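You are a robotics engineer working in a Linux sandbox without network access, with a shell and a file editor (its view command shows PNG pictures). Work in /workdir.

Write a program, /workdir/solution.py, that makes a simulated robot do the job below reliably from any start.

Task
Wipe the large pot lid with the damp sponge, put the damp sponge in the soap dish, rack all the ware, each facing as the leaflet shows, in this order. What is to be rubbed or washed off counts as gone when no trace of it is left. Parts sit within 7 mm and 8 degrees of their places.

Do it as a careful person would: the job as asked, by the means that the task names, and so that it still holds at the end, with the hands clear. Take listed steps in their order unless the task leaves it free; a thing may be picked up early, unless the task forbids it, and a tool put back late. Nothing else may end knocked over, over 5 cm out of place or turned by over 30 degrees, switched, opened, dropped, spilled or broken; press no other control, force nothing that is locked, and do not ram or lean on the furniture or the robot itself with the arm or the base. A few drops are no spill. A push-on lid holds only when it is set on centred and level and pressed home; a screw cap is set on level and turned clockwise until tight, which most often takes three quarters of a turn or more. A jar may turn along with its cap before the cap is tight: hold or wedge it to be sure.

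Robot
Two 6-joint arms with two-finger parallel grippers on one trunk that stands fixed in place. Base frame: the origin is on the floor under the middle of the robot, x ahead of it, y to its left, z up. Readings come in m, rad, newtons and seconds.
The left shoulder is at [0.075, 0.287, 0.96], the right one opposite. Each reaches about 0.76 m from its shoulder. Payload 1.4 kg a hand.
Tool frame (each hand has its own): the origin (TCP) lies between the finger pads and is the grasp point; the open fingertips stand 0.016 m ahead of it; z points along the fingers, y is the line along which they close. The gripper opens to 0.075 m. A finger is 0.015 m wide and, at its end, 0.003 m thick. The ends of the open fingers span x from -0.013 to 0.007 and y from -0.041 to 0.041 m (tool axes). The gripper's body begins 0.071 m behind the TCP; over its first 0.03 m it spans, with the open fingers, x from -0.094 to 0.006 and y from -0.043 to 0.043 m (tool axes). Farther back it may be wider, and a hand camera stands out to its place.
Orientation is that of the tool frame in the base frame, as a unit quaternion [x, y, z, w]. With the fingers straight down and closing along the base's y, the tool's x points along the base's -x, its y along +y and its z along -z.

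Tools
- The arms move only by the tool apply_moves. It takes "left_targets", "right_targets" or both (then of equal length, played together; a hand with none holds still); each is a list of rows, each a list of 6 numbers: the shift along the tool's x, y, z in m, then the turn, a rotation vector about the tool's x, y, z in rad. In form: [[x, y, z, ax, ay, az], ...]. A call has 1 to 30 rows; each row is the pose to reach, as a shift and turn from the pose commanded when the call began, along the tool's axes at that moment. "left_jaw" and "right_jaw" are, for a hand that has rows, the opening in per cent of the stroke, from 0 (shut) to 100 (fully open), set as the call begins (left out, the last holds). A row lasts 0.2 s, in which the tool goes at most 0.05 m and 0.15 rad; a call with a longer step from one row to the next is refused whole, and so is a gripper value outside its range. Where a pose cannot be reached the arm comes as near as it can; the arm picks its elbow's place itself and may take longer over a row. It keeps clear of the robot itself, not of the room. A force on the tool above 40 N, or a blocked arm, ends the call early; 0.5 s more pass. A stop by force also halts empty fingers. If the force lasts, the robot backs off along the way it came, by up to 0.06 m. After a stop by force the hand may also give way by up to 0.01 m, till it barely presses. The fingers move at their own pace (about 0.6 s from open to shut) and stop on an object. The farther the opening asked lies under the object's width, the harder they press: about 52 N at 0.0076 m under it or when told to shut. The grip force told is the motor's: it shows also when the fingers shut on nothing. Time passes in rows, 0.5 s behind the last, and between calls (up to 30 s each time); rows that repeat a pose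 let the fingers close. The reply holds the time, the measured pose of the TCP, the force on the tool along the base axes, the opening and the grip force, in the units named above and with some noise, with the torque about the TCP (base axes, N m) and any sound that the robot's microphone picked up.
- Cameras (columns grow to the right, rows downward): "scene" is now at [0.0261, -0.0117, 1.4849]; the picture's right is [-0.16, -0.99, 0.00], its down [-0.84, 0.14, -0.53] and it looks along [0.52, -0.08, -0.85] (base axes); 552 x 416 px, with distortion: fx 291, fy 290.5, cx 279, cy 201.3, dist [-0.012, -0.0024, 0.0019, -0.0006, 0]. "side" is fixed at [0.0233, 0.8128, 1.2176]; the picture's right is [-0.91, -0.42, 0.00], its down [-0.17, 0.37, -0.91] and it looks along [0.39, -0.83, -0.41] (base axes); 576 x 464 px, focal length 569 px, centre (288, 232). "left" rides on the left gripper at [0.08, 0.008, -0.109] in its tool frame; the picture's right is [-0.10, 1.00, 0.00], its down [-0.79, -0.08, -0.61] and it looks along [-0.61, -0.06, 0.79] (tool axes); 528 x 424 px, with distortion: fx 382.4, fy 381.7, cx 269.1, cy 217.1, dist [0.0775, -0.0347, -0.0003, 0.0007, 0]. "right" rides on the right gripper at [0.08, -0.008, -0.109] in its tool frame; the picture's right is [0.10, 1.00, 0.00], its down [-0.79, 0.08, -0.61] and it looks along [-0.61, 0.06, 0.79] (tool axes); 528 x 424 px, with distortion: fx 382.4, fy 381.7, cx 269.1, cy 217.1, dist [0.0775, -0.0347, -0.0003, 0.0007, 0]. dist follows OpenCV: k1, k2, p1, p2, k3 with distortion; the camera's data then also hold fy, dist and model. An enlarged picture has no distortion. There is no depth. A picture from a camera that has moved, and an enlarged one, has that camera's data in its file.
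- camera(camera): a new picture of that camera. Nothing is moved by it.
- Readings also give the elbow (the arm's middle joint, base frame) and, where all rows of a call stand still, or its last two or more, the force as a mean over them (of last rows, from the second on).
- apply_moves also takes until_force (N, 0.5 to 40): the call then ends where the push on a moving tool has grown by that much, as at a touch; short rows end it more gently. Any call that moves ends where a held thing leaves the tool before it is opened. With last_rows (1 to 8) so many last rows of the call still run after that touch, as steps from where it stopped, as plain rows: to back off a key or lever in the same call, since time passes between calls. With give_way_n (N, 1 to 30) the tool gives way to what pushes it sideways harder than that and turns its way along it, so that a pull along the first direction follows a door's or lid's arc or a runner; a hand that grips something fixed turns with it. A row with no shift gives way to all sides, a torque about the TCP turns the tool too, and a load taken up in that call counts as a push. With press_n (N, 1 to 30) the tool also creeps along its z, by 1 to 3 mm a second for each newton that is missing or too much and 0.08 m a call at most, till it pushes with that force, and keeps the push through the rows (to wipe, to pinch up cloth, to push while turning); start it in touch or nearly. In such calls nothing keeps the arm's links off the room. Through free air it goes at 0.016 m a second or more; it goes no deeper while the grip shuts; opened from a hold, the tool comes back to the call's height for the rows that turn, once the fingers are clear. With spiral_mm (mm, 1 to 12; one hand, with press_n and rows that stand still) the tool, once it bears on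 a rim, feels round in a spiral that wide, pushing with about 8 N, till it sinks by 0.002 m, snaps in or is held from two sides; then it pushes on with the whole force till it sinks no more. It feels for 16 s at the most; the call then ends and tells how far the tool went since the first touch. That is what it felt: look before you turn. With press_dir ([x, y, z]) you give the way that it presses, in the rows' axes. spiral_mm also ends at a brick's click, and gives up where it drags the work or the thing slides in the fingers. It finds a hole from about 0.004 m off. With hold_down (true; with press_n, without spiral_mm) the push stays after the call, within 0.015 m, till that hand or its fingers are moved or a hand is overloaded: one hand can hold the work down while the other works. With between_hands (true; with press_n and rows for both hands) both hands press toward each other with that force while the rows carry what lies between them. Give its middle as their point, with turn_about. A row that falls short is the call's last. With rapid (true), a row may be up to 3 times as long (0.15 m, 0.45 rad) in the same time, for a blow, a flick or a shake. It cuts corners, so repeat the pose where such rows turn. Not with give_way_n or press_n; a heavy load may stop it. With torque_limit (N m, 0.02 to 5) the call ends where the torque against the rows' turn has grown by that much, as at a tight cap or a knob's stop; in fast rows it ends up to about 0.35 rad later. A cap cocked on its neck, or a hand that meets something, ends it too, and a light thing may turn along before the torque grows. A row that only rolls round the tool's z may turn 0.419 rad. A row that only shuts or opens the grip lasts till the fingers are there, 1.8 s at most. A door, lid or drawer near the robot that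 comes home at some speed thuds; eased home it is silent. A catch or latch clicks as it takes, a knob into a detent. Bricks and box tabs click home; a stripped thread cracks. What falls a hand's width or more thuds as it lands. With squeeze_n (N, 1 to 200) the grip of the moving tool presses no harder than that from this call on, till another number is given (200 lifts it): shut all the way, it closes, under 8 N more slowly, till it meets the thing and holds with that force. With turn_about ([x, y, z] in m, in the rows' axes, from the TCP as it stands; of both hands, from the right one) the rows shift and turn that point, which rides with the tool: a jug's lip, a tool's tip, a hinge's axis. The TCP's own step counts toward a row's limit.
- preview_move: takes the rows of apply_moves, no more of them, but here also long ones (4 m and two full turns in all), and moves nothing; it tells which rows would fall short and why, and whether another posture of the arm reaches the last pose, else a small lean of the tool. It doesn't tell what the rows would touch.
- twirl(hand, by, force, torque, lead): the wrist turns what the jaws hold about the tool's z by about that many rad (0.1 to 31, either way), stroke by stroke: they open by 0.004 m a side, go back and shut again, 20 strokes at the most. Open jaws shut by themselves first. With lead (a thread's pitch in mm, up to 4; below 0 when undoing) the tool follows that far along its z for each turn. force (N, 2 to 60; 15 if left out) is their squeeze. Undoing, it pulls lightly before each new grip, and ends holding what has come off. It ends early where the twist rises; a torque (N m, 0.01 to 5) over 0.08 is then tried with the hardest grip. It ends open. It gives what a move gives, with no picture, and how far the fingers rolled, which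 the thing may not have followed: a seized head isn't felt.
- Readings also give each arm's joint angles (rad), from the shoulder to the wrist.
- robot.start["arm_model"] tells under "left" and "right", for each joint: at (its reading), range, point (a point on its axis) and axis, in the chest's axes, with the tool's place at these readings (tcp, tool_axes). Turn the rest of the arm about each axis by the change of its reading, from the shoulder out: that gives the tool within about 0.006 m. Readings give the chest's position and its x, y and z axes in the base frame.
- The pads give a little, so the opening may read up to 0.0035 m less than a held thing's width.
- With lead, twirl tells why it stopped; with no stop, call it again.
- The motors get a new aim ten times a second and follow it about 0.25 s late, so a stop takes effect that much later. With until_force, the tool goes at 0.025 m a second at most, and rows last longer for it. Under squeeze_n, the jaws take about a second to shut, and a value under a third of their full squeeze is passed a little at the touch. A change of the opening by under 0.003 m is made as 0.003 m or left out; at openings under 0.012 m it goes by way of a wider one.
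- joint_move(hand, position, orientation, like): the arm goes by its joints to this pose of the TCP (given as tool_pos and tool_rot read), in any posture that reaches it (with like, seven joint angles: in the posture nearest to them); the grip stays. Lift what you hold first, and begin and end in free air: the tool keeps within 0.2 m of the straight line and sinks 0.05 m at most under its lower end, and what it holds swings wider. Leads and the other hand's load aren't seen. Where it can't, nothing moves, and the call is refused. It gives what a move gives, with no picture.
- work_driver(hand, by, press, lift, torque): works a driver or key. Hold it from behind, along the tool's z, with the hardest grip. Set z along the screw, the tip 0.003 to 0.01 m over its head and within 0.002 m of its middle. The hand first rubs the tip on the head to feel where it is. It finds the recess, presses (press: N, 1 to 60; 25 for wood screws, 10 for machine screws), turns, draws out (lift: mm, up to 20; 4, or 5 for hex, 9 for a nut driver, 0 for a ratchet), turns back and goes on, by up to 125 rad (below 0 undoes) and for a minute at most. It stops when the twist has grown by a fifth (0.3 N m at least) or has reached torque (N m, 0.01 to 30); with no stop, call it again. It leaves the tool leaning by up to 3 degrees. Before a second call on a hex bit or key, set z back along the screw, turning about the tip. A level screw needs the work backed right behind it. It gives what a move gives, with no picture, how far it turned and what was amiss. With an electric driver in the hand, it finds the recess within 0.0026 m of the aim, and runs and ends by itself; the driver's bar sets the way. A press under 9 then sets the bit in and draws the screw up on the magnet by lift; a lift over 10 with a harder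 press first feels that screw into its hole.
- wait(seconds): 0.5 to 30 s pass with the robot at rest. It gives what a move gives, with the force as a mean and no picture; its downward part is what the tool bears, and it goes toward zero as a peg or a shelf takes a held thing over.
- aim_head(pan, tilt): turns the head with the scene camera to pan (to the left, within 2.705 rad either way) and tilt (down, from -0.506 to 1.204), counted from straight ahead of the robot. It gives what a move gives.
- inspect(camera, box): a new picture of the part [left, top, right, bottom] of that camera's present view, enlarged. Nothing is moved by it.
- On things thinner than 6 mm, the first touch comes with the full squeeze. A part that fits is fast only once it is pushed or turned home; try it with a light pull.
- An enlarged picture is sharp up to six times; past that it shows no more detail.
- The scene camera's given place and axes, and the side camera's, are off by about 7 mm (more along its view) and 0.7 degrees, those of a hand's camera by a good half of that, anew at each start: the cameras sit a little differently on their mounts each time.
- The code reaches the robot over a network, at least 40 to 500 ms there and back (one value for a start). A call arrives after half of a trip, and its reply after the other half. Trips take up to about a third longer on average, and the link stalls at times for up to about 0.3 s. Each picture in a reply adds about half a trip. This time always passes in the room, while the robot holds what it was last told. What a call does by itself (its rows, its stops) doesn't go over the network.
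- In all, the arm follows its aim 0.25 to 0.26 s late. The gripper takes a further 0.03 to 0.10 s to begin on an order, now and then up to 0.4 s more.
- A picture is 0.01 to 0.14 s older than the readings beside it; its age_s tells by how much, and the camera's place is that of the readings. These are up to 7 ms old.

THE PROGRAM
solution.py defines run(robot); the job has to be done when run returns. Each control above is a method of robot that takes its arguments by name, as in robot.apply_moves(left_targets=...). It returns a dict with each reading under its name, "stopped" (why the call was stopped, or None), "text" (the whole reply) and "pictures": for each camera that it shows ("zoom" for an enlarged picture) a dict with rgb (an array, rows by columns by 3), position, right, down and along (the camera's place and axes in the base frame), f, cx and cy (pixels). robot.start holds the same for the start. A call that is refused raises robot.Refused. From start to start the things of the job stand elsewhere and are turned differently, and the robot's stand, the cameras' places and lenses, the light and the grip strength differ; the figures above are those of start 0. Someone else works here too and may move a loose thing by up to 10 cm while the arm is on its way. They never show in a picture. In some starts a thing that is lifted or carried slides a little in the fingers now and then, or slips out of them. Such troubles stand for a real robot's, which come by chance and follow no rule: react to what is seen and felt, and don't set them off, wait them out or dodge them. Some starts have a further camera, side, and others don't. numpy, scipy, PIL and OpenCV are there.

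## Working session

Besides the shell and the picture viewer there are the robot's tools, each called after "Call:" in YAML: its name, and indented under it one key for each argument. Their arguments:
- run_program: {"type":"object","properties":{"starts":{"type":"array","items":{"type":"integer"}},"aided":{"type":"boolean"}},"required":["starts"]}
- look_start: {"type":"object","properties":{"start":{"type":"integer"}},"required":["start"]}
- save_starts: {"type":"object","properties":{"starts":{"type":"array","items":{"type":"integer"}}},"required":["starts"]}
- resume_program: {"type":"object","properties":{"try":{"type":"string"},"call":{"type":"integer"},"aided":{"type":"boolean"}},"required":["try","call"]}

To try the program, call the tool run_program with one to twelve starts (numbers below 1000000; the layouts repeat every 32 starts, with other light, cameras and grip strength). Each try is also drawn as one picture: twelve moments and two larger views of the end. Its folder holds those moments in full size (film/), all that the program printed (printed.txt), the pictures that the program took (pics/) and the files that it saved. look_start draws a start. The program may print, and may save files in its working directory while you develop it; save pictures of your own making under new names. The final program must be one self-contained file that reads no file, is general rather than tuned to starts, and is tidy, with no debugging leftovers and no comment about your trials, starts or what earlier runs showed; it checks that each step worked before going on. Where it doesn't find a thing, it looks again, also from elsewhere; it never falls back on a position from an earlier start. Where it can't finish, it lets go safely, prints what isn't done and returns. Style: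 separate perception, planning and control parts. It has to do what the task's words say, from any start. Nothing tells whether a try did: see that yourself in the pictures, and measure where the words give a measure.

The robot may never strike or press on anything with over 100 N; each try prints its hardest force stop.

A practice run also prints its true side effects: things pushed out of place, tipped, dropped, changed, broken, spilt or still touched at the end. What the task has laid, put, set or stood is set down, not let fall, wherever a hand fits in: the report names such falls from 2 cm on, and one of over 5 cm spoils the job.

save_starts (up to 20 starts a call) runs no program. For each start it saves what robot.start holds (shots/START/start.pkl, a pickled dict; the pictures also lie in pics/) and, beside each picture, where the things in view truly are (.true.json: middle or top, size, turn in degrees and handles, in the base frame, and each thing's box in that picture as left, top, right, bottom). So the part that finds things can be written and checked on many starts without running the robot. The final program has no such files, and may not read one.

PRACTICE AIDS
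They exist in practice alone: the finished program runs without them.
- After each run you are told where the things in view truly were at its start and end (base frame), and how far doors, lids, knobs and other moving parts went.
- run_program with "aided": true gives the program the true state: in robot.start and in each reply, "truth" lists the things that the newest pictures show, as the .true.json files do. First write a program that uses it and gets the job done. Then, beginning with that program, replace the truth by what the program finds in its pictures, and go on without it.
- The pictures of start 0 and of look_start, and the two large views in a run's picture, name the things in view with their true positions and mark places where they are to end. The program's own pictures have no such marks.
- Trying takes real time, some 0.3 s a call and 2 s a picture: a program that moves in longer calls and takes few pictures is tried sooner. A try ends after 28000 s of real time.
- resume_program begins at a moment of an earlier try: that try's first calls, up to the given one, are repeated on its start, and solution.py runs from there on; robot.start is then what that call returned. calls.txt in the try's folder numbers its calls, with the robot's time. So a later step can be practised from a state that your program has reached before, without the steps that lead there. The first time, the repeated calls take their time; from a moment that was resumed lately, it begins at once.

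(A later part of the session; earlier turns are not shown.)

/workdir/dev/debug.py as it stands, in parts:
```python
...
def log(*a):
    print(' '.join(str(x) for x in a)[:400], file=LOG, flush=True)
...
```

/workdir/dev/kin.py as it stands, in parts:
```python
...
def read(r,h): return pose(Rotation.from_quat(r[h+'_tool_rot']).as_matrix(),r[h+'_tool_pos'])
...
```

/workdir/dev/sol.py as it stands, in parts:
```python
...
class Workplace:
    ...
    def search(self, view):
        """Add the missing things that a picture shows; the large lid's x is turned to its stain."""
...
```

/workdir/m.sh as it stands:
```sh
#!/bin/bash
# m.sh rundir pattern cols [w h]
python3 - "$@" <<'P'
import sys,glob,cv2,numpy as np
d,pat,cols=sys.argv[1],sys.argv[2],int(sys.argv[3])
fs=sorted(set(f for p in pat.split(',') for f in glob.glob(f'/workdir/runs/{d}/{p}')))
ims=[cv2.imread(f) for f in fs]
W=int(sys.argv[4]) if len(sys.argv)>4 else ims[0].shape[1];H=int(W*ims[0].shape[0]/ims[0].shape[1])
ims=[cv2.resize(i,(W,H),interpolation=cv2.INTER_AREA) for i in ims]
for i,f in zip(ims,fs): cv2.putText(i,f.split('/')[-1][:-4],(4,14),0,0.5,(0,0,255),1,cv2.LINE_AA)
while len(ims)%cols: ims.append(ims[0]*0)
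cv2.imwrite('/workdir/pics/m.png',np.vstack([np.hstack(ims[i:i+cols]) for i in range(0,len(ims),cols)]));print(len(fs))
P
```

Call:
run_program:
  starts: [12,13,14,15,17,19,20,22,23,24,25,26]

```text
start 12: the program ran to its end; ended at 1386 s after 1221 calls; force stops 0; side effects: none; picture: runs/035_start12/film.png
truly, at the start (base frame, m): 
truly, at the end (base frame, m): damp sponge middle [0.414, -0.001, 0.76]; large pot lid middle [0.777, 0.114, 0.841], turned 90.0 degrees; soap dish top [0.416, -0.004, 0.744], turned -116.0 degrees; dish drainer middle [0.682, -0.006, 0.773], turned -90.0 degrees; small pot lid middle [0.729, 0.116, 0.833], turned -94.0 degrees; steel snack plate middle [0.661, 0.095, 0.813], turned -92.0 degrees; steel snack plate middle [0.711, -0.328, 0.747], turned 97.0 degrees; steel snack plate middle [0.566, 0.115, 0.828], turned 80.0 degrees; steel tea tumbler middle [0.681, -0.103, 0.799], turned 70.0 degrees; steel tea tumbler middle [0.685, -0.181, 0.799], turned -12.0 degrees; steel tea tumbler middle [0.682, -0.027, 0.799], turned 123.0 degrees; steel chutney bowl middle [0.59, -0.102, 0.774], turned 75.0 degrees; steel chutney bowl middle [0.591, -0.178, 0.774], turned 137.0 degrees; steel chutney bowl middle [0.591, -0.026, 0.774], turned 174.0 degrees; cutlery cup middle [0.774, -0.106, 0.801], turned -142.0 degrees
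Trouble: the small lid is not where it was.
Trouble: the left arm was stopped on its way.
Trouble: the fingers do not get round the plate.
Trouble: the fingers do not get round the plate.
Trouble: the plate does not go into its place.
More trouble: the right arm was stopped on its way.
Trouble: the plate does not go into its place.
Trouble: the plate does not go into its place.
Trouble: the fingers do not get round the plate.
undone: ['racking a plate', 'seating a plate properly']

start 13: the program ran to its end; ended at 889 s after 699 calls; force stops 0; side effects: none; picture: runs/035_start13/film.png
truly, at the start (base frame, m): 
truly, at the end (base frame, m): damp sponge middle [0.326, -0.004, 0.76]; large pot lid middle [0.651, 0.078, 0.841], turned 127.0 degrees; soap dish top [0.327, -0.009, 0.744], turned 103.0 degrees; dish drainer middle [0.56, -0.045, 0.773], turned -88.0 degrees; small pot lid middle [0.591, 0.076, 0.826], turned -86.0 degrees; steel snack plate middle [0.539, 0.074, 0.828], turned 96.0 degrees; steel snack plate middle [0.439, 0.071, 0.828], turned 93.0 degrees; steel snack plate middle [0.489, 0.073, 0.828], turned -84.0 degrees; steel tea tumbler middle [0.562, -0.068, 0.799], turned 83.0 degrees; steel tea tumbler middle [0.564, -0.141, 0.799], turned 97.0 degrees; steel tea tumbler middle [0.566, -0.219, 0.799], turned 125.0 degrees; steel chutney bowl middle [0.471, -0.146, 0.774], turned -129.0 degrees; steel chutney bowl middle [0.471, -0.222, 0.774], turned 68.0 degrees; steel chutney bowl middle [0.467, -0.07, 0.774], turned -161.0 degrees; cutlery cup middle [0.656, -0.141, 0.801], turned -65.0 degrees
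Trouble: the right arm was stopped on its way.
undone: []

start 14: the program ran to its end; ended at 998 s after 664 calls; force stops 0; side effects: none; picture: runs/035_start14/film.png
truly, at the start (base frame, m): 
truly, at the end (base frame, m): damp sponge middle [0.372, -0.038, 0.76]; large pot lid middle [0.741, 0.015, 0.841], turned 87.0 degrees; soap dish top [0.375, -0.041, 0.744], turned -82.0 degrees; dish drainer middle [0.636, -0.096, 0.773], turned -95.0 degrees; small pot lid middle [0.681, 0.02, 0.826], turned 93.0 degrees; steel snack plate middle [0.631, 0.025, 0.828], turned 173.0 degrees; steel snack plate middle [0.531, 0.034, 0.828], turned -89.0 degrees; steel snack plate middle [0.58, 0.03, 0.828], turned -78.0 degrees; steel tea tumbler middle [0.635, -0.116, 0.799], turned 69.0 degrees; steel tea tumbler middle [0.63, -0.196, 0.799], turned 51.0 degrees; steel tea tumbler middle [0.623, -0.273, 0.799], turned 107.0 degrees; steel chutney bowl middle [0.536, -0.186, 0.774], turned -156.0 degrees; steel chutney bowl middle [0.531, -0.263, 0.774], turned -58.0 degrees; steel chutney bowl middle [0.545, -0.11, 0.774], turned -165.0 degrees; cutlery cup middle [0.72, -0.203, 0.801], turned 8.0 degrees
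Trouble: the small lid is not where it was.
Trouble: the left arm was stopped on its way.
undone: []

start 15: the program ran to its end; ended at 1685 s after 1114 calls; force stops 0; side effects: none; picture: runs/035_start15/film.png
truly, at the start (base frame, m): 
truly, at the end (base frame, m): damp sponge middle [0.398, 0.047, 0.76]; large pot lid middle [0.703, 0.118, 0.841], turned 105.0 degrees; soap dish top [0.4, 0.046, 0.744], turned -89.0 degrees; dish drainer middle [0.613, -0.006, 0.773], turned -88.0 degrees; small pot lid middle [0.643, 0.115, 0.826], turned 78.0 degrees; steel snack plate middle [0.591, 0.114, 0.828], turned -68.0 degrees; steel snack plate middle [0.492, 0.11, 0.828], turned 113.0 degrees; steel snack plate middle [0.541, 0.112, 0.828], turned 68.0 degrees; steel tea tumbler middle [0.616, -0.105, 0.799], turned 123.0 degrees; steel tea tumbler middle [0.617, -0.027, 0.799], turned 52.0 degrees; steel tea tumbler middle [0.621, -0.18, 0.799], turned 87.0 degrees; steel chutney bowl middle [0.523, -0.029, 0.774], turned 106.0 degrees; steel chutney bowl middle [0.525, -0.108, 0.774], turned 75.0 degrees; steel chutney bowl middle [0.537, -0.288, 0.758], turned -171.0 degrees; cutlery cup middle [0.464, -0.499, 0.029], turned 88.0 degrees
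Trouble: the small lid is not where it was.
Trouble: the right arm was stopped on its way.
Trouble: the bowl is not where it was.
Trouble: the bowl does not go into its place.
Trouble: the bowl does not go into its place.
Trouble: the bowl does not go into its place.
Trouble: the bowl does not go into its place.
undone: ['racking a bowl', 'racking a cutlery cup']

start 17: the program ran to its end; ended at 980 s after 635 calls; force stops 0; side effects: none; picture: runs/035_start17/film.png
truly, at the start (base frame, m): 
truly, at the end (base frame, m): damp sponge middle [0.394, -0.008, 0.76]; large pot lid middle [0.719, 0.07, 0.841], turned 93.0 degrees; soap dish top [0.393, -0.009, 0.744], turned -90.0 degrees; dish drainer middle [0.622, -0.047, 0.773], turned -91.0 degrees; small pot lid middle [0.659, 0.072, 0.826], turned 59.0 degrees; steel snack plate middle [0.608, 0.073, 0.827], turned -76.0 degrees; steel snack plate middle [0.558, 0.075, 0.828], turned 81.0 degrees; steel snack plate middle [0.508, 0.076, 0.827], turned 93.0 degrees; steel tea tumbler middle [0.618, -0.224, 0.799], turned 148.0 degrees; steel tea tumbler middle [0.622, -0.066, 0.799], turned 17.0 degrees; steel tea tumbler middle [0.62, -0.143, 0.799], turned 105.0 degrees; steel chutney bowl middle [0.529, -0.066, 0.774], turned 74.0 degrees; steel chutney bowl middle [0.529, -0.141, 0.774], turned 58.0 degrees; steel chutney bowl middle [0.526, -0.218, 0.774], turned 152.0 degrees; cutlery cup middle [0.671, -0.47, 0.769], turned 26.0 degrees
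Trouble: the right arm was stopped on its way.
undone: ['racking a cutlery cup']

start 19: the program ran to its end; ended at 1308 s after 901 calls; force stops 0; side effects: none; picture: runs/035_start19/film.png
truly, at the start (base frame, m): 
truly, at the end (base frame, m): damp sponge middle [0.308, -0.019, 0.76]; large pot lid middle [0.645, 0.053, 0.841], turned -125.0 degrees; soap dish top [0.308, -0.018, 0.744], turned 81.0 degrees; dish drainer middle [0.551, -0.067, 0.773], turned -90.0 degrees; small pot lid middle [0.585, 0.053, 0.826], turned -92.0 degrees; steel snack plate middle [0.534, 0.053, 0.828], turned 84.0 degrees; steel snack plate middle [0.486, 0.053, 0.828], turned 93.0 degrees; steel snack plate middle [0.434, 0.053, 0.828], turned -100.0 degrees; steel tea tumbler middle [0.551, -0.089, 0.799], turned 85.0 degrees; steel tea tumbler middle [0.551, -0.166, 0.799], turned 83.0 degrees; steel tea tumbler middle [0.552, -0.243, 0.799], turned 144.0 degrees; steel chutney bowl middle [0.458, -0.242, 0.774], turned -61.0 degrees; steel chutney bowl middle [0.46, -0.09, 0.774], turned -156.0 degrees; steel chutney bowl middle [0.461, -0.165, 0.774], turned 95.0 degrees; cutlery cup middle [0.643, -0.166, 0.801], turned 27.0 degrees
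Trouble: the large lid is not in the fingers.
Trouble: the bowl is not where it was.
Trouble: the right arm was stopped on its way.
Trouble: there is no way to the place of the plate.
undone: []

start 20: the program ran to its end; ended at 849 s after 618 calls; force stops 0; side effects: none; picture: runs/035_start20/film.png
truly, at the start (base frame, m): 
truly, at the end (base frame, m): damp sponge middle [0.345, 0.083, 0.76]; large pot lid middle [0.684, 0.167, 0.841], turned 89.0 degrees; soap dish top [0.345, 0.077, 0.744], turned -100.0 degrees; dish drainer middle [0.597, 0.042, 0.773], turned -86.0 degrees; small pot lid middle [0.624, 0.164, 0.826], turned 61.0 degrees; steel snack plate middle [0.572, 0.16, 0.828], turned -89.0 degrees; steel snack plate middle [0.524, 0.158, 0.828], turned -88.0 degrees; steel snack plate middle [0.473, 0.154, 0.827], turned 93.0 degrees; steel tea tumbler middle [0.61, -0.132, 0.799], turned 98.0 degrees; steel tea tumbler middle [0.598, 0.019, 0.799], turned -174.0 degrees; steel tea tumbler middle [0.602, -0.058, 0.799], turned 86.0 degrees; steel chutney bowl middle [0.515, -0.14, 0.774], turned -172.0 degrees; steel chutney bowl middle [0.508, 0.013, 0.774], turned 57.0 degrees; steel chutney bowl middle [0.514, -0.06, 0.774], turned 81.0 degrees; cutlery cup middle [0.696, -0.051, 0.801], turned -97.0 degrees
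Trouble: the bowl is not where it was.
undone: []

start 22: the program ran to its end; ended at 892 s after 586 calls; force stops 0; side effects: none; picture: runs/035_start22/film.png
truly, at the start (base frame, m): 
truly, at the end (base frame, m): damp sponge middle [0.331, 0.019, 0.76]; large pot lid middle [0.703, 0.077, 0.841], turned -126.0 degrees; soap dish top [0.332, 0.016, 0.744], turned -108.0 degrees; dish drainer middle [0.612, -0.046, 0.773], turned -88.0 degrees; small pot lid middle [0.645, 0.075, 0.827], turned 83.0 degrees; steel snack plate middle [0.591, 0.074, 0.827], turned -96.0 degrees; steel snack plate middle [0.541, 0.072, 0.827], turned -80.0 degrees; steel snack plate middle [0.491, 0.071, 0.827], turned 100.0 degrees; steel tea tumbler middle [0.614, -0.068, 0.799], turned 12.0 degrees; steel tea tumbler middle [0.619, -0.222, 0.799], turned 126.0 degrees; steel tea tumbler middle [0.619, -0.144, 0.799], turned 104.0 degrees; steel chutney bowl middle [0.526, -0.222, 0.774], turned -168.0 degrees; steel chutney bowl middle [0.525, -0.147, 0.774], turned -160.0 degrees; steel chutney bowl middle [0.52, -0.071, 0.774], turned 180.0 degrees; cutlery cup middle [0.709, -0.141, 0.801], turned 72.0 degrees
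undone: []

start 23: the program ran to its end; ended at 1357 s after 998 calls; force stops 0; side effects: none; picture: runs/035_start23/film.png
truly, at the start (base frame, m): 
truly, at the end (base frame, m): damp sponge middle [0.396, 0.009, 0.76]; large pot lid middle [0.75, 0.123, 0.84], turned 70.0 degrees; soap dish top [0.394, 0.008, 0.744], turned -2.0 degrees; dish drainer middle [0.648, 0.009, 0.773], turned -93.0 degrees; small pot lid middle [0.69, 0.127, 0.826], turned -90.0 degrees; steel snack plate middle [0.638, 0.13, 0.828], turned 78.0 degrees; steel snack plate middle [0.589, 0.133, 0.827], turned -91.0 degrees; steel snack plate middle [0.576, 0.05, 0.821], turned -7.0 degrees; steel tea tumbler middle [0.639, -0.166, 0.799], turned 115.0 degrees; steel tea tumbler middle [0.646, -0.012, 0.799], turned 34.0 degrees; steel tea tumbler middle [0.646, -0.089, 0.799], turned 66.0 degrees; steel chutney bowl middle [0.555, -0.008, 0.774], turned 33.0 degrees; steel chutney bowl middle [0.554, -0.083, 0.774], turned 85.0 degrees; steel chutney bowl middle [0.547, -0.162, 0.774], turned -112.0 degrees; cutlery cup middle [0.735, -0.096, 0.801], turned 1.0 degrees
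Trouble: no clear way for the arm.
Trouble: the fingers do not get round the plate.
Trouble: the left arm was stopped on its way.
Trouble: the plate is not in the fingers.
Trouble: there is no way to the place of the plate.
Trouble: the plate does not go into its place.
Trouble: the bowl does not go into its place.
undone: ['racking a plate', 'racking a plate']

start 24: the program ran to its end; ended at 1192 s after 684 calls; force stops 0; side effects: none; picture: runs/035_start24/film.png
truly, at the start (base frame, m): 
truly, at the end (base frame, m): damp sponge middle [0.374, 0.073, 0.76]; large pot lid middle [0.699, 0.115, 0.841], turned 64.0 degrees; soap dish top [0.378, 0.071, 0.744], turned 0.0 degrees; dish drainer middle [0.608, -0.007, 0.773], turned -89.0 degrees; small pot lid middle [0.64, 0.114, 0.826], turned 82.0 degrees; steel snack plate middle [0.588, 0.113, 0.828], turned -98.0 degrees; steel snack plate middle [0.488, 0.111, 0.828], turned -88.0 degrees; steel snack plate middle [0.538, 0.112, 0.827], turned -84.0 degrees; steel tea tumbler middle [0.611, -0.184, 0.799], turned 127.0 degrees; steel tea tumbler middle [0.609, -0.029, 0.799], turned -138.0 degrees; steel tea tumbler middle [0.612, -0.106, 0.799], turned 66.0 degrees; steel chutney bowl middle [0.518, -0.03, 0.774], turned 168.0 degrees; steel chutney bowl middle [0.52, -0.184, 0.774], turned 114.0 degrees; steel chutney bowl middle [0.518, -0.107, 0.774], turned -163.0 degrees; cutlery cup middle [0.702, -0.104, 0.801], turned -75.0 degrees
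Trouble: there is no way to the place of the cutlery cup.
undone: []

start 25: the program ran to its end; ended at 1159 s after 748 calls; force stops 0; side effects: none; picture: runs/035_start25/film.png
truly, at the start (base frame, m): 
truly, at the end (base frame, m): damp sponge middle [0.388, 0.0, 0.76]; large pot lid middle [0.695, 0.07, 0.84], turned 106.0 degrees; soap dish top [0.387, -0.003, 0.744], turned -88.0 degrees; dish drainer middle [0.6, -0.05, 0.773], turned -90.0 degrees; small pot lid middle [0.634, 0.07, 0.826], turned 96.0 degrees; steel snack plate middle [0.584, 0.07, 0.828], turned 96.0 degrees; steel snack plate middle [0.483, 0.07, 0.828], turned 99.0 degrees; steel snack plate middle [0.533, 0.07, 0.827], turned -75.0 degrees; steel tea tumbler middle [0.601, -0.07, 0.799], turned 80.0 degrees; steel tea tumbler middle [0.601, -0.149, 0.799], turned 79.0 degrees; steel tea tumbler middle [0.603, -0.225, 0.799], turned 153.0 degrees; steel chutney bowl middle [0.51, -0.223, 0.774], turned 91.0 degrees; steel chutney bowl middle [0.51, -0.069, 0.774], turned 167.0 degrees; steel chutney bowl middle [0.511, -0.147, 0.774], turned 89.0 degrees; cutlery cup middle [0.693, -0.148, 0.801], turned 125.0 degrees
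Trouble: the fingers do not get round the plate.
Trouble: the fingers do not get round the plate.
undone: []

start 26: the program ran to its end; ended at 868 s after 603 calls; force stops 0; side effects: none; picture: runs/035_start26/film.png
truly, at the start (base frame, m): 
truly, at the end (base frame, m): damp sponge middle [0.37, -0.011, 0.76]; large pot lid middle [0.692, 0.059, 0.841], turned 96.0 degrees; soap dish top [0.371, -0.015, 0.744], turned -84.0 degrees; dish drainer middle [0.596, -0.059, 0.773], turned -91.0 degrees; small pot lid middle [0.632, 0.06, 0.826], turned -2.0 degrees; steel snack plate middle [0.581, 0.061, 0.828], turned -116.0 degrees; steel snack plate middle [0.531, 0.062, 0.827], turned 81.0 degrees; steel snack plate middle [0.481, 0.062, 0.828], turned 91.0 degrees; steel tea tumbler middle [0.597, -0.08, 0.799], turned 39.0 degrees; steel tea tumbler middle [0.595, -0.157, 0.799], turned 135.0 degrees; steel tea tumbler middle [0.593, -0.236, 0.799], turned 111.0 degrees; steel chutney bowl middle [0.504, -0.079, 0.774], turned 113.0 degrees; steel chutney bowl middle [0.504, -0.154, 0.774], turned 88.0 degrees; steel chutney bowl middle [0.502, -0.235, 0.774], turned 115.0 degrees; cutlery cup middle [0.686, -0.158, 0.801], turned 139.0 degrees
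undone: []
```

```bash
cd /workdir && for s in 12 13 14 15 17 19 23; do echo "== $s"; grep -B4 "TROUBLE.*stopped on its way\|TROUBLE.*not in the fingers" runs/035_start$s/log.txt | grep -E "lifted|call|TROUBLE|hover|shut" | cut -c1-170; done
```

```text
== 12
  shut plate open 6.7 F [-1.  -1.3 -0.4] miss [ 0.8  0.8  0.7  1.5 -6.1  0.2] [] t 414 c323 w482 p42
  lifted plate open 2.1 F [ 0.7  0.3 -1.2] miss [-1.  -0.3 -0.5  1.   9.1 -4.6] [] t 416 c325 w486 p42
  call 326 apply_moves t 420.3 stopped in row 15 (left hand): the held thing left the tool; the commanded pose is now the measured one ['stopped in row 15 (left hand): th
TROUBLE the left arm was stopped on its way t 420 c326 w491 p42 <lambda>>rack_one>carry>put>go>travel
  call 626 apply_moves t 753.9 None ["right hand out of reach, approached as far as the arm can: row 1 (row 1: the arm can't tak"]
  call 627 apply_moves t 755.1 None ['right hand out of reach, approached as far as the arm can: row 3 (row 3: the arm would mee']
  call 628 joint_move REFUSED it found no way there; nothing moved
TROUBLE the right arm was stopped on its way t 764 c630 w992 p70 free_hands>park>go>travel
== 13
  shut plate open 6.7 F [-0.7 -1.1  1. ] miss [ 0.9 -0.3  0.7 -3.8 -9.6  1.9] [] t 450 c319 w536 p45
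  lifted plate open 2.2 F [ 0.1  0.5 -1.7] miss [-0.5  0.2 -4.6  0.4 20.1 -7.2] [] t 454 c321 w541 p45
  call 322 apply_moves t 456.6 stopped in row 7 (right hand): the held thing left the tool; the commanded pose is now the measured one ['stopped in row 7 (right hand): th
TROUBLE the right arm was stopped on its way t 457 c322 w545 p45 <lambda>>rack_one>carry>put>go>travel
== 14
  shut plate open 6.6 F [-0.6 -0.4  1.6] miss [  1.3  -0.2   0.9   2.6 -15.3  -7.1] [] t 352 c229 w408 p36
  lifted plate open 2.0 F [ 0.8 -0.5 -2. ] miss [ -0.5   0.   -1.8   1.6  11.1 -12.8] [] t 356 c231 w413 p36
  call 232 apply_moves t 361.1 stopped in row 23 (left hand): the held thing left the tool; the commanded pose is now the measured one ['stopped in row 23 (left hand): th
TROUBLE the left arm was stopped on its way t 361 c232 w420 p36 <lambda>>rack_one>carry>put>go>travel
== 15
  shut bowl open 62.6 F [-0.5  0.2  1.5] miss [ 0.5 -0.7 -0.   0.2 -2.2 -5.4] [] t 952 c600 w1129 p77
  lifted bowl open 62.1 F [-0.3 -0.4 -1. ] miss [-3.1  0.7 -2.3  6.8 13.9 -6.9] [] t 957 c603 w1135 p77
  call 604 apply_moves t 961.6 stopped in row 11 (right hand): the held thing left the tool; the commanded pose is now the measured one ['heard: thud', 'stopped in row 11
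TROUBLE the right arm was stopped on its way t 962 c604 w1139 p77 <lambda>>rack_one>carry>put>go>travel
== 17
  shut cutlery cup open 56.4 F [-1.5  0.5  1.2] miss [ 1.1 -0.5  1.3  3.1 -3.5 -2.8] [] t 920 c592 w1300 p165
  lifted cutlery cup open 55.9 F [ 0.1  0.6 -1.2] miss [-1.   0.9 -1.6 11.8  8.8 -9.5] [] t 924 c595 w1306 p165
  call 596 apply_moves t 927.8 stopped in row 14 (right hand): the held thing left the tool; the commanded pose is now the measured one ['stopped in row 14 (right hand): 
TROUBLE the right arm was stopped on its way t 928 c596 w1311 p165 <lambda>>rack_one>carry>put>go>travel
== 19
  shut large lid open 29.5 F [ 2.   1.5 -0.4] miss [-1.5 -2.2  0.6 -3.9  7.2  5.3] [] t 198 c109 w242 p21
  call 111 apply_moves t 200.8 stopped in row 7 (left hand): the held thing left the tool; the commanded pose is now the measured one ['stopped in row 7 (left hand): the 
  lifted large lid open 0.0 F [ 0.3  0.9 -1.2] miss [-3.7 -2.3  3.8 -2.1 14.9  3.9] [] t 202 c112 w247 p21
TROUBLE the large lid is not in the fingers t 202 c112 w247 p21 <lambda>>rack_one>carry>take>check_grip
  shut plate open 5.9 F [1.3 0.4 0.9] miss [-1.8 -0.1  0.8 -4.1  5.2 -6.4] [] t 972 c632 w1345 p198
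  lifted plate open 2.1 F [-0.6  1.2 -1.5] miss [-3.2  1.1 -0.8  7.9  9.8 -4.7] [] t 975 c634 w1350 p198
  call 635 apply_moves t 982.4 stopped in row 13 (right hand): the held thing left the tool; the commanded pose is now the measured one ['stopped in row 13 (right hand): 
TROUBLE the right arm was stopped on its way t 982 c635 w1362 p202 <lambda>>rack_one>carry>put>go>travel
== 23
  shut plate open 6.5 F [-1.2 -1.   0.8] miss [  1.1  -1.2   2.  -13.6 -11.    1.4] [] t 541 c351 w699 p59
  lifted plate open 2.2 F [ 1.1  1.3 -1.2] miss [ -1.   -2.6   0.7 -16.4   4.2   2.9] [] t 544 c353 w704 p59
  call 354 apply_moves t 547.3 stopped in row 13 (left hand): the held thing left the tool; the commanded pose is now the measured one ['heard: thud', 'stopped in row 13 
TROUBLE the left arm was stopped on its way t 547 c354 w709 p59 <lambda>>rack_one>carry>put>go>travel
  call 405 apply_moves t 604.0 stopped in row 1 (right hand): the held thing left the tool; the commanded pose is now the measured one ['stopped in row 1 (right hand): th
TROUBLE the plate is not in the fingers t 609 c410 w810 p64 <lambda>>rack_one>carry>put>lower>check_grip
```

```bash
cd /workdir && for s in 12 13 14 15 17 19 20 22 23 24 25 26; do grep -h "fit held plate" runs/035_start$s/log.txt | sed -e 's/  */ /g' -e "s/ fit held plate/$s/" ; done | cut -c1-70 | paste - - | column -t -s$'\t'
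```

```text
bash: column: command not found
```

```bash
cd /workdir && ls runs/035_start17 | grep -v "^d[0-9]" | head -30; sed -n 594,598p runs/035_start17/calls.txt | cut -c1-300; for s in 12 13 14 15 17 19 20 22 23 24 25 26; do grep -h "fit held plate" runs/035_start$s/log.txt | sed -e 's/  */ /g' -e "s/ fit held plate/$s/" ; done | cut -c1-70 | paste - -
```

```text
c139.pkl
c182.pkl
c238.pkl
c279.pkl
c321.pkl
c362.pkl
c401.pkl
c442.pkl
c496.pkl
c542.pkl
c583.pkl
c633.pkl
calls.txt
film
film.png
log.txt
pics
printed.txt
solution.py
594 923.2 s apply_moves
595 924.1 s apply_moves
596 927.8 s apply_moves
597 928.0 s camera
598 928.3 s camera
12 0.52 [ 7.3 3.9 -3.6 -49.2 103.7 -6.4] d036	12 0.56 [ 4.9 -0.7 3.8 5.9 53. 4.9] d038
12 0.51 [ -5.8 -4. -5.2 40.7 -50.7 -6. ] d061	12 0.58 [ 0.3 0.6 -2. -17.5 -0.7 7.5] d063
12 0.56 [-0.1 0. -1.4 -3.4 -0.3 0.6] d065	12 0.61 [ 1.8 0.4 7. 3.5 53.3 -3.2] d067
12 0.65 [ 2.7 0.2 -3.7 -9. 53.4 -2. ] d070	12 0.68 [ -3.1 -3.2 -4.1 44.1 -51. -9.5] d076
12 0.72 [ 3.2 1.5 -1.5 -23.1 0.7 -6.2] d078	12 0.73 [ 2.1 0.1 0.6 -2.2 -0.4 -4.7] d080
12 0.68 [ 6.1 -0.5 -1.3 8. 52.5 -2.3] d082	12 0.80 [ 5.8 -0.2 1.1 4. 51. 10.8] d085
12 0.70 [ 1.6 -17.7 -8.1 262.3 54.9 2.7] d090	12 0.80 [ 0.1 -0.1 1.7 3.2 1.1 -1.1] d091
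12 0.78 [ -1.8 0.3 -0.7 -0.7 -46.9 -4.7] d093	12 0.77 [-0.9 0.1 1.1 -1. -0.4 1.2] d095
12 0.81 [ 1.9 -0.1 -0.1 -8.6 -5.1 3.8] d098	12 0.67 [ 2.2 -0.5 -6.7 4.6 51.4 -4.7] d107
13 0.53 [ 5.5 4.7 -4.8 -56.1 52.9 -2.2] d021	13 0.69 [ 2.1 1.7 -0.3 -21. 1. 1.9] d026
13 0.73 [ 0.1 14.8 -5.3 -221.9 -8.8 -12.2] d035	13 0.83 [ 5.4 -13.2 4.1 205.5 53.6 10.3] d037
14 0.41 [ 4.3 -4.4 -1.9 64.9 51.4 3.9] d030	14 0.35 [ 0.1 -4.4 -1. 63.8 -1.8 4.5] d055
14 0.58 [ -2. 4.3 -0.1 -75.3 -51.7 -0.2] d060	14 0.59 [ 1.1 0.1 -4.6 1.8 0.6 -1.7] d062
15 0.34 [ 3.9 -5.1 3.9 51.5 51.5 8.5] d022	15 0.46 [ 1.1 4.7 -2.2 -78.4 -4.7 -13.3] d027
15 0.51 [ 2.4 -0.2 2.3 -6.1 -1. -4.7] d028	15 0.24 [ 2.4 4.6 6.7 -68.9 53.9 5. ] d039
15 0.45 [ -7.6 9.8 -4.1 -122.6 -159.8 2.6] d043	17 0.37 [-1.5 -1.1 -2.2 -3.5 0.3 0.7] d017
17 0.37 [ -0.4 -0.8 -2.3 -10.2 -1. 3. ] d019	17 0.31 [ -0. 3.7 2. -72.8 -2.1 -5.6] d049
17 0.43 [ 19.1 4.7 -5.6 -47.3 211.1 -7.6] d051	17 0.59 [ 1.8 -3.5 -3.6 47.5 54.9 -5.6] d056
19 0.49 [ 4.7 4.5 -4. -56.6 54.6 2.8] d023	19 0.72 [ -2.7 1.5 -5.4 -16.9 -51.6 -4.8] d057
19 0.49 [ -3.4 3.6 -3.1 -46.7 0. -6.6] d062	19 0.74 [ -2.6 14.4 -10.5 -217. -60. -5.3] d071
19 0.76 [ 0.5 -0.1 -0. 0.7 -1.6 -1.6] d073	19 0.76 [ 2.9 -0.3 -9.1 6.4 50.4 -2.1] d075
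19 0.56 [ -2.6 0.7 3.7 -2.9 -8.3 -10.5] d077	19 0.58 [-1. 0.1 -0.5 -3.5 -0.7 -0.4] d079
19 0.60 [ -0.5 3.8 -2.7 -53.1 -0.4 -3. ] d085	20 0.65 [ 1.3 -0.8 -5.5 10. 51.3 -7.3] d017
20 0.72 [ 1.9 2. -1.8 -25. 52.8 -3.9] d022	20 0.70 [ -2.5 -0.4 -4.2 3.6 -51.8 0.2] d024
20 0.68 [-0.4 0. 0.7 -0.6 -0.6 -0.9] d026	20 0.58 [ -2.2 -5.2 -4.1 75.9 -54.1 2.4] d031
20 0.57 [-1.7 -3.9 -4.6 48.5 1. -1.8] d061	22 0.45 [ -13.6 14.5 -4.1 -190.6 -153.9 19.9] d021
22 0.41 [-1.2 -0.1 -2.5 -0.5 -4.2 -5.8] d022	22 0.62 [ 7. -12.5 2.9 169.7 52.3 2.5] d024
22 0.53 [-0.7 -0.1 0.6 5.2 -0.4 -5.8] d026	22 0.49 [ -0.8 4.9 -2. -80.4 -3.4 -14. ] d051
22 0.48 [ -1.1 -0.6 -1.6 6.3 -2.2 -10.2] d052	22 0.57 [ 1.4 -4. -3. 51.7 -0.6 -6. ] d058
23 0.44 [ -4.7 0.6 -1.7 17.4 -51.1 -1.1] d022	23 0.48 [ 1.3 -0. 2.3 -0.1 0.3 8.9] d024
23 0.56 [ 3.5 0.7 -0.1 -12.9 0.5 -7.8] d026	23 0.67 [ 4.7 0.9 0.8 -8.5 52.7 -4.1] d038
23 0.54 [-3.3 -4.9 -5. 60.9 0.1 3.4] d050	23 0.26 [ -1. -9.1 -0.1 125.5 0.4 -1.1] d052
23 0.75 [ 2.2 14.6 -11. -213.8 61.7 9.7] d063	23 0.59 [ 4.5 0. -1.5 3.5 49.7 -3.3] d064
23 0.68 [ -4.4 -0.5 -8.8 2.9 -48.2 5.3] d066	23 0.72 [ 0.8 0.1 0.9 0. 0.2 -0.2] d068
23 0.72 [ -1.8 0.6 2.5 -13.7 -2.1 -1.1] d070	23 0.72 [ 5.4 1. -0.3 -5.7 49.7 -2.8] d072
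23 0.52 [-0.5 -3.7 -1.8 50.5 0.1 1. ] d077	23 0.50 [ 7.8 0.8 0.9 -8.4 54.2 -10. ] d079
23 0.54 [-1. 0.3 -0.2 -1.9 1.2 -0.6] d081	23 0.54 [ 1.3 0.1 -1. -11.2 0. 0.3] d083
23 0.62 [ -5. 3.3 2.8 -53.1 -53.4 0.2] d086	23 0.63 [ -4. -0.1 -4.8 7.2 -52.4 -9.5] d091
24 0.65 [ -3.6 -0.5 -3.9 13.6 -51.5 -11.1] d018	24 0.52 [ 1.1 -1.2 0.3 4.2 -0. -9.6] d047
24 0.71 [-2.1 -0.1 -1.3 18. -0.1 3.3] d052	24 0.58 [ -5.4 -1.1 -0.8 -0.1 -52.9 -1.5] d058
25 0.45 [ 4.6 4.4 -0.6 -61.4 51.4 2.9] d017	25 0.55 [ 0.4 -3.7 -3.6 55.5 1. -5.1] d022
25 0.70 [ -3.1 1.7 -4.2 -12.4 -51.3 -2.4] d027	25 0.64 [ 1.5 4.3 -4.3 -51.1 1.3 9.3] d043
26 0.38 [ 6.1 4.7 0.8 -67.6 52.5 -2.1] d017	26 0.40 [ 0.7 -0.3 -1.5 10.5 -1.6 0.8] d018
26 0.60 [ 6.6 -9.1 2.3 121.3 52.1 2.4] d048	26 0.60 [ 1.9 -0.3 1.8 -7.1 -2.8 3.4] d049
26 0.53 [ 2.1 -4.1 -1.5 59.4 1.5 -4.5] d055	
```

```bash
cd /workdir && rm -f runs/tmp/* && for p in 12/d036 13/d035 14/d030 14/d055 15/d022 15/d039 15/d043 17/d017 17/d051 22/d021 23/d052 20/d031; do s=${p%/*}; d=${p#*/}; cp runs/035_start$s/${d}_*.jpg runs/tmp/s${s}_$d.jpg; done; ./m.sh tmp '*.jpg' 2 800
```

```text
12
```

View /workdir/pics/m.png

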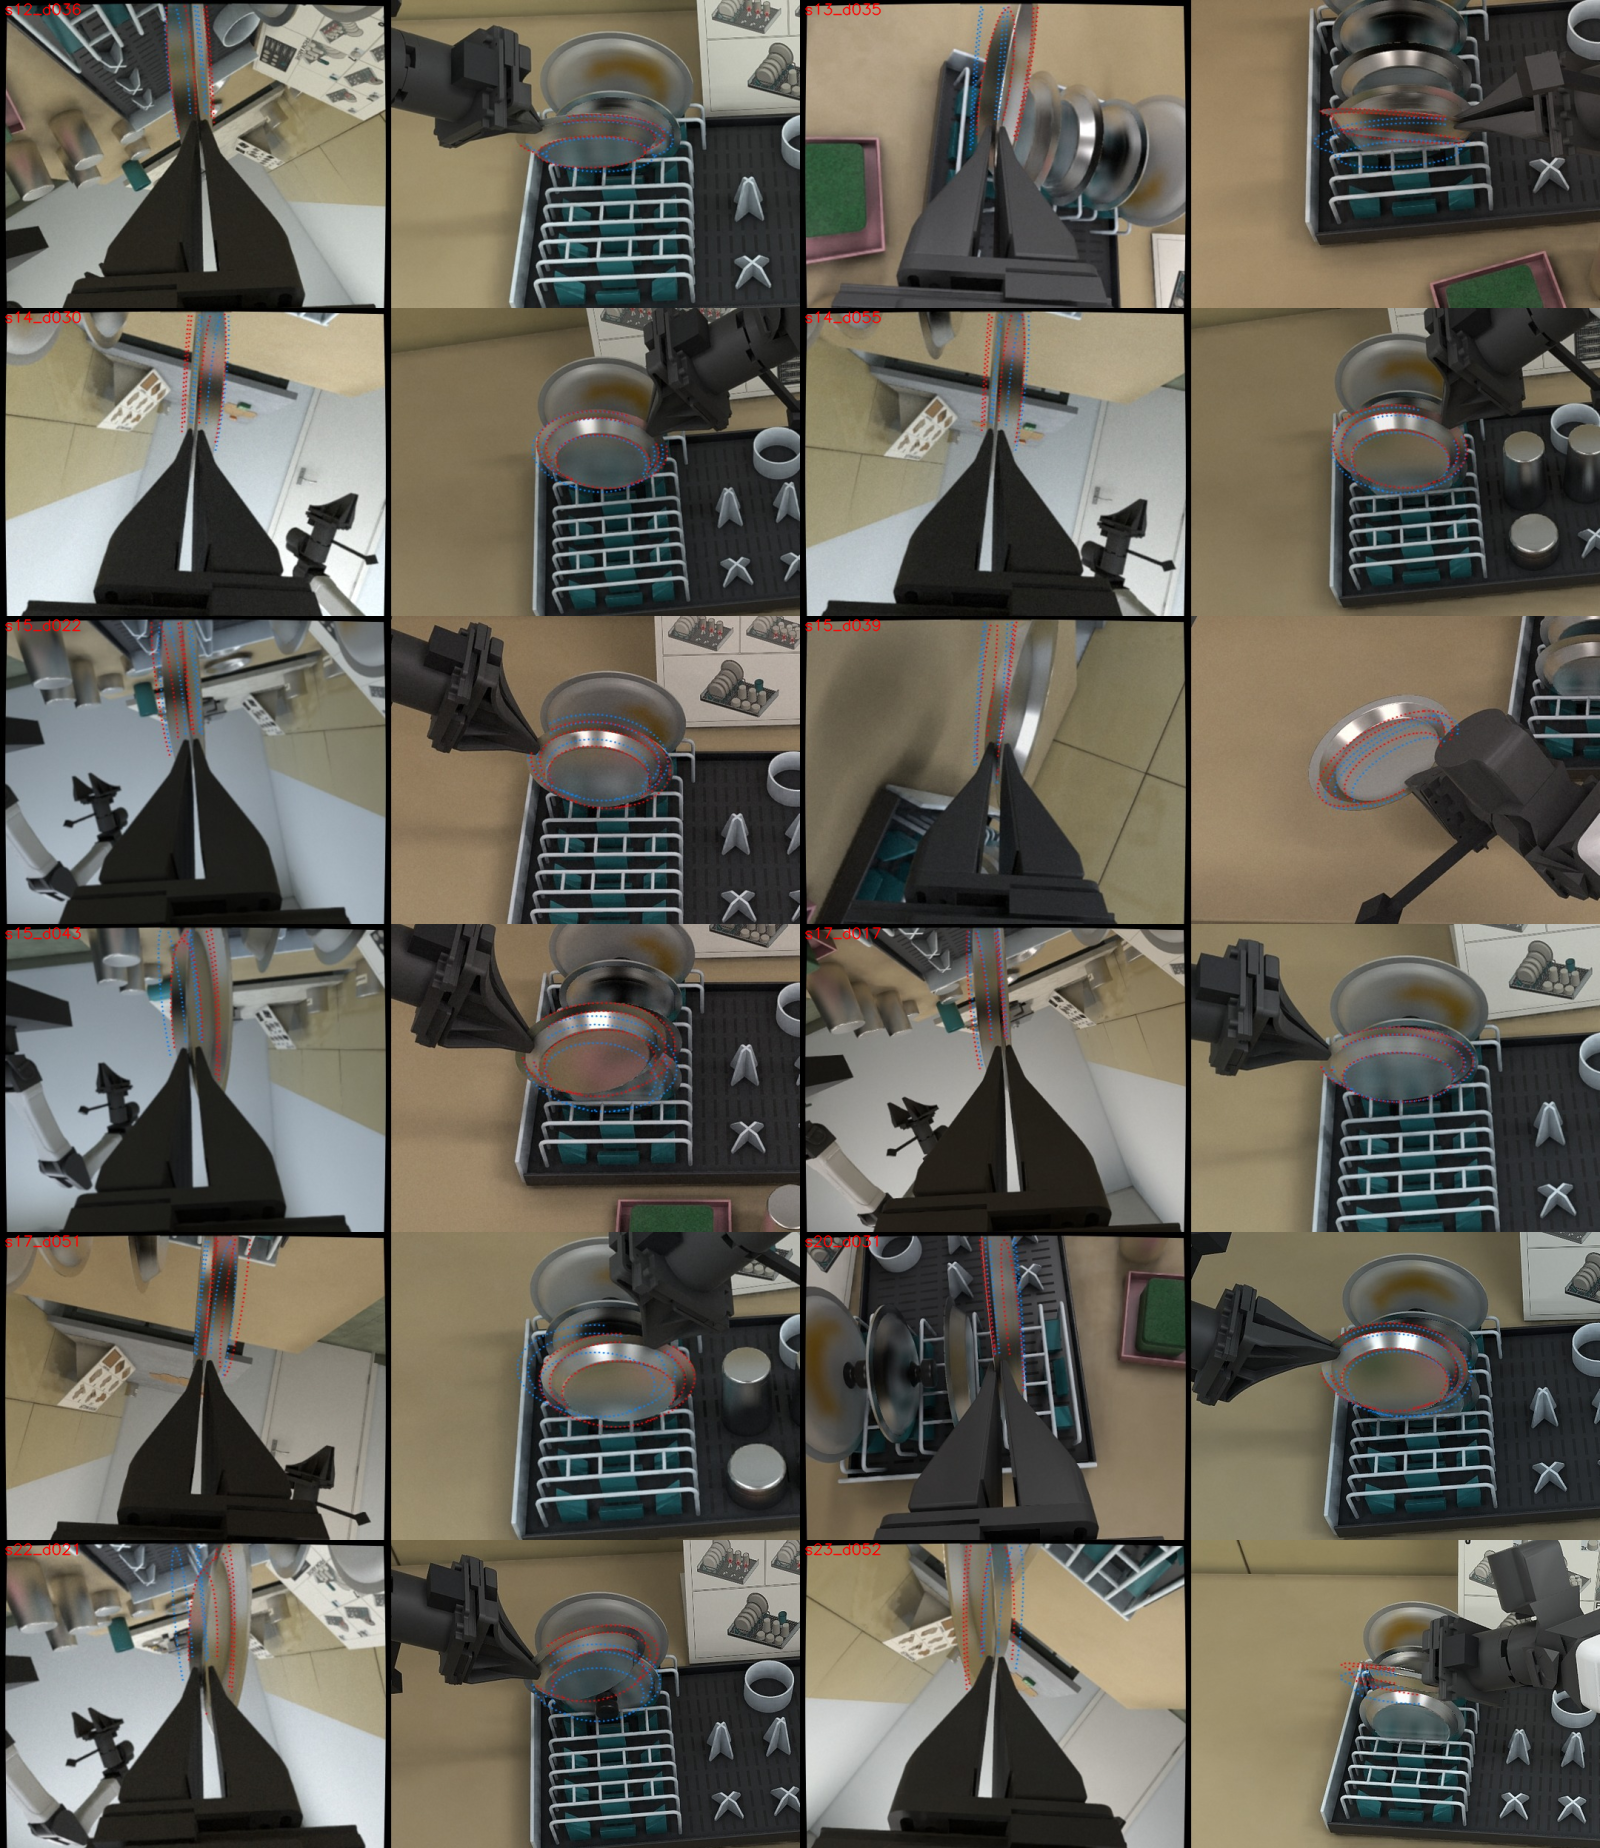

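```bash
cd /workdir && rm -f runs/tmp/* && python3 - <<'P'
import glob,re,cv2,numpy as np
for run in ['035_start%d'%s for s in (12,13,14,15,17,19,23)]+['034_start2','034_start10']:
    L=open(f'runs/{run}/log.txt').read().split('\n')
    for i,l in enumerate(L):
        if 'left the tool' in l and 'TROUBLE' in L[i+1]:
            d=[re.search(r' (d\d+)',x).group(1) for x in L[i:] if x.startswith('survey')][0]
            prev=[re.search(r' (d\d+)',x).group(1) for x in L[:i] if re.search(r' (d\d+)',x)][-1]
            t=glob.glob(f'runs/{run}/d{int(prev[1:])+1:03d}_*.jpg')[0]
            a=cv2.imread(t)[:,530:1060];b=cv2.imread(glob.glob(f'runs/{run}/{d}_*.jpg')[0])
            cv2.imwrite(f'runs/tmp/{run[2:]}_{d}.jpg',np.hstack([cv2.resize(a[60:360,90:470],(532,420)),cv2.resize(b,(880,420),interpolation=cv2.INTER_AREA)]))
P
./m.sh tmp '*.jpg' 2 1000
```

```text
10
```

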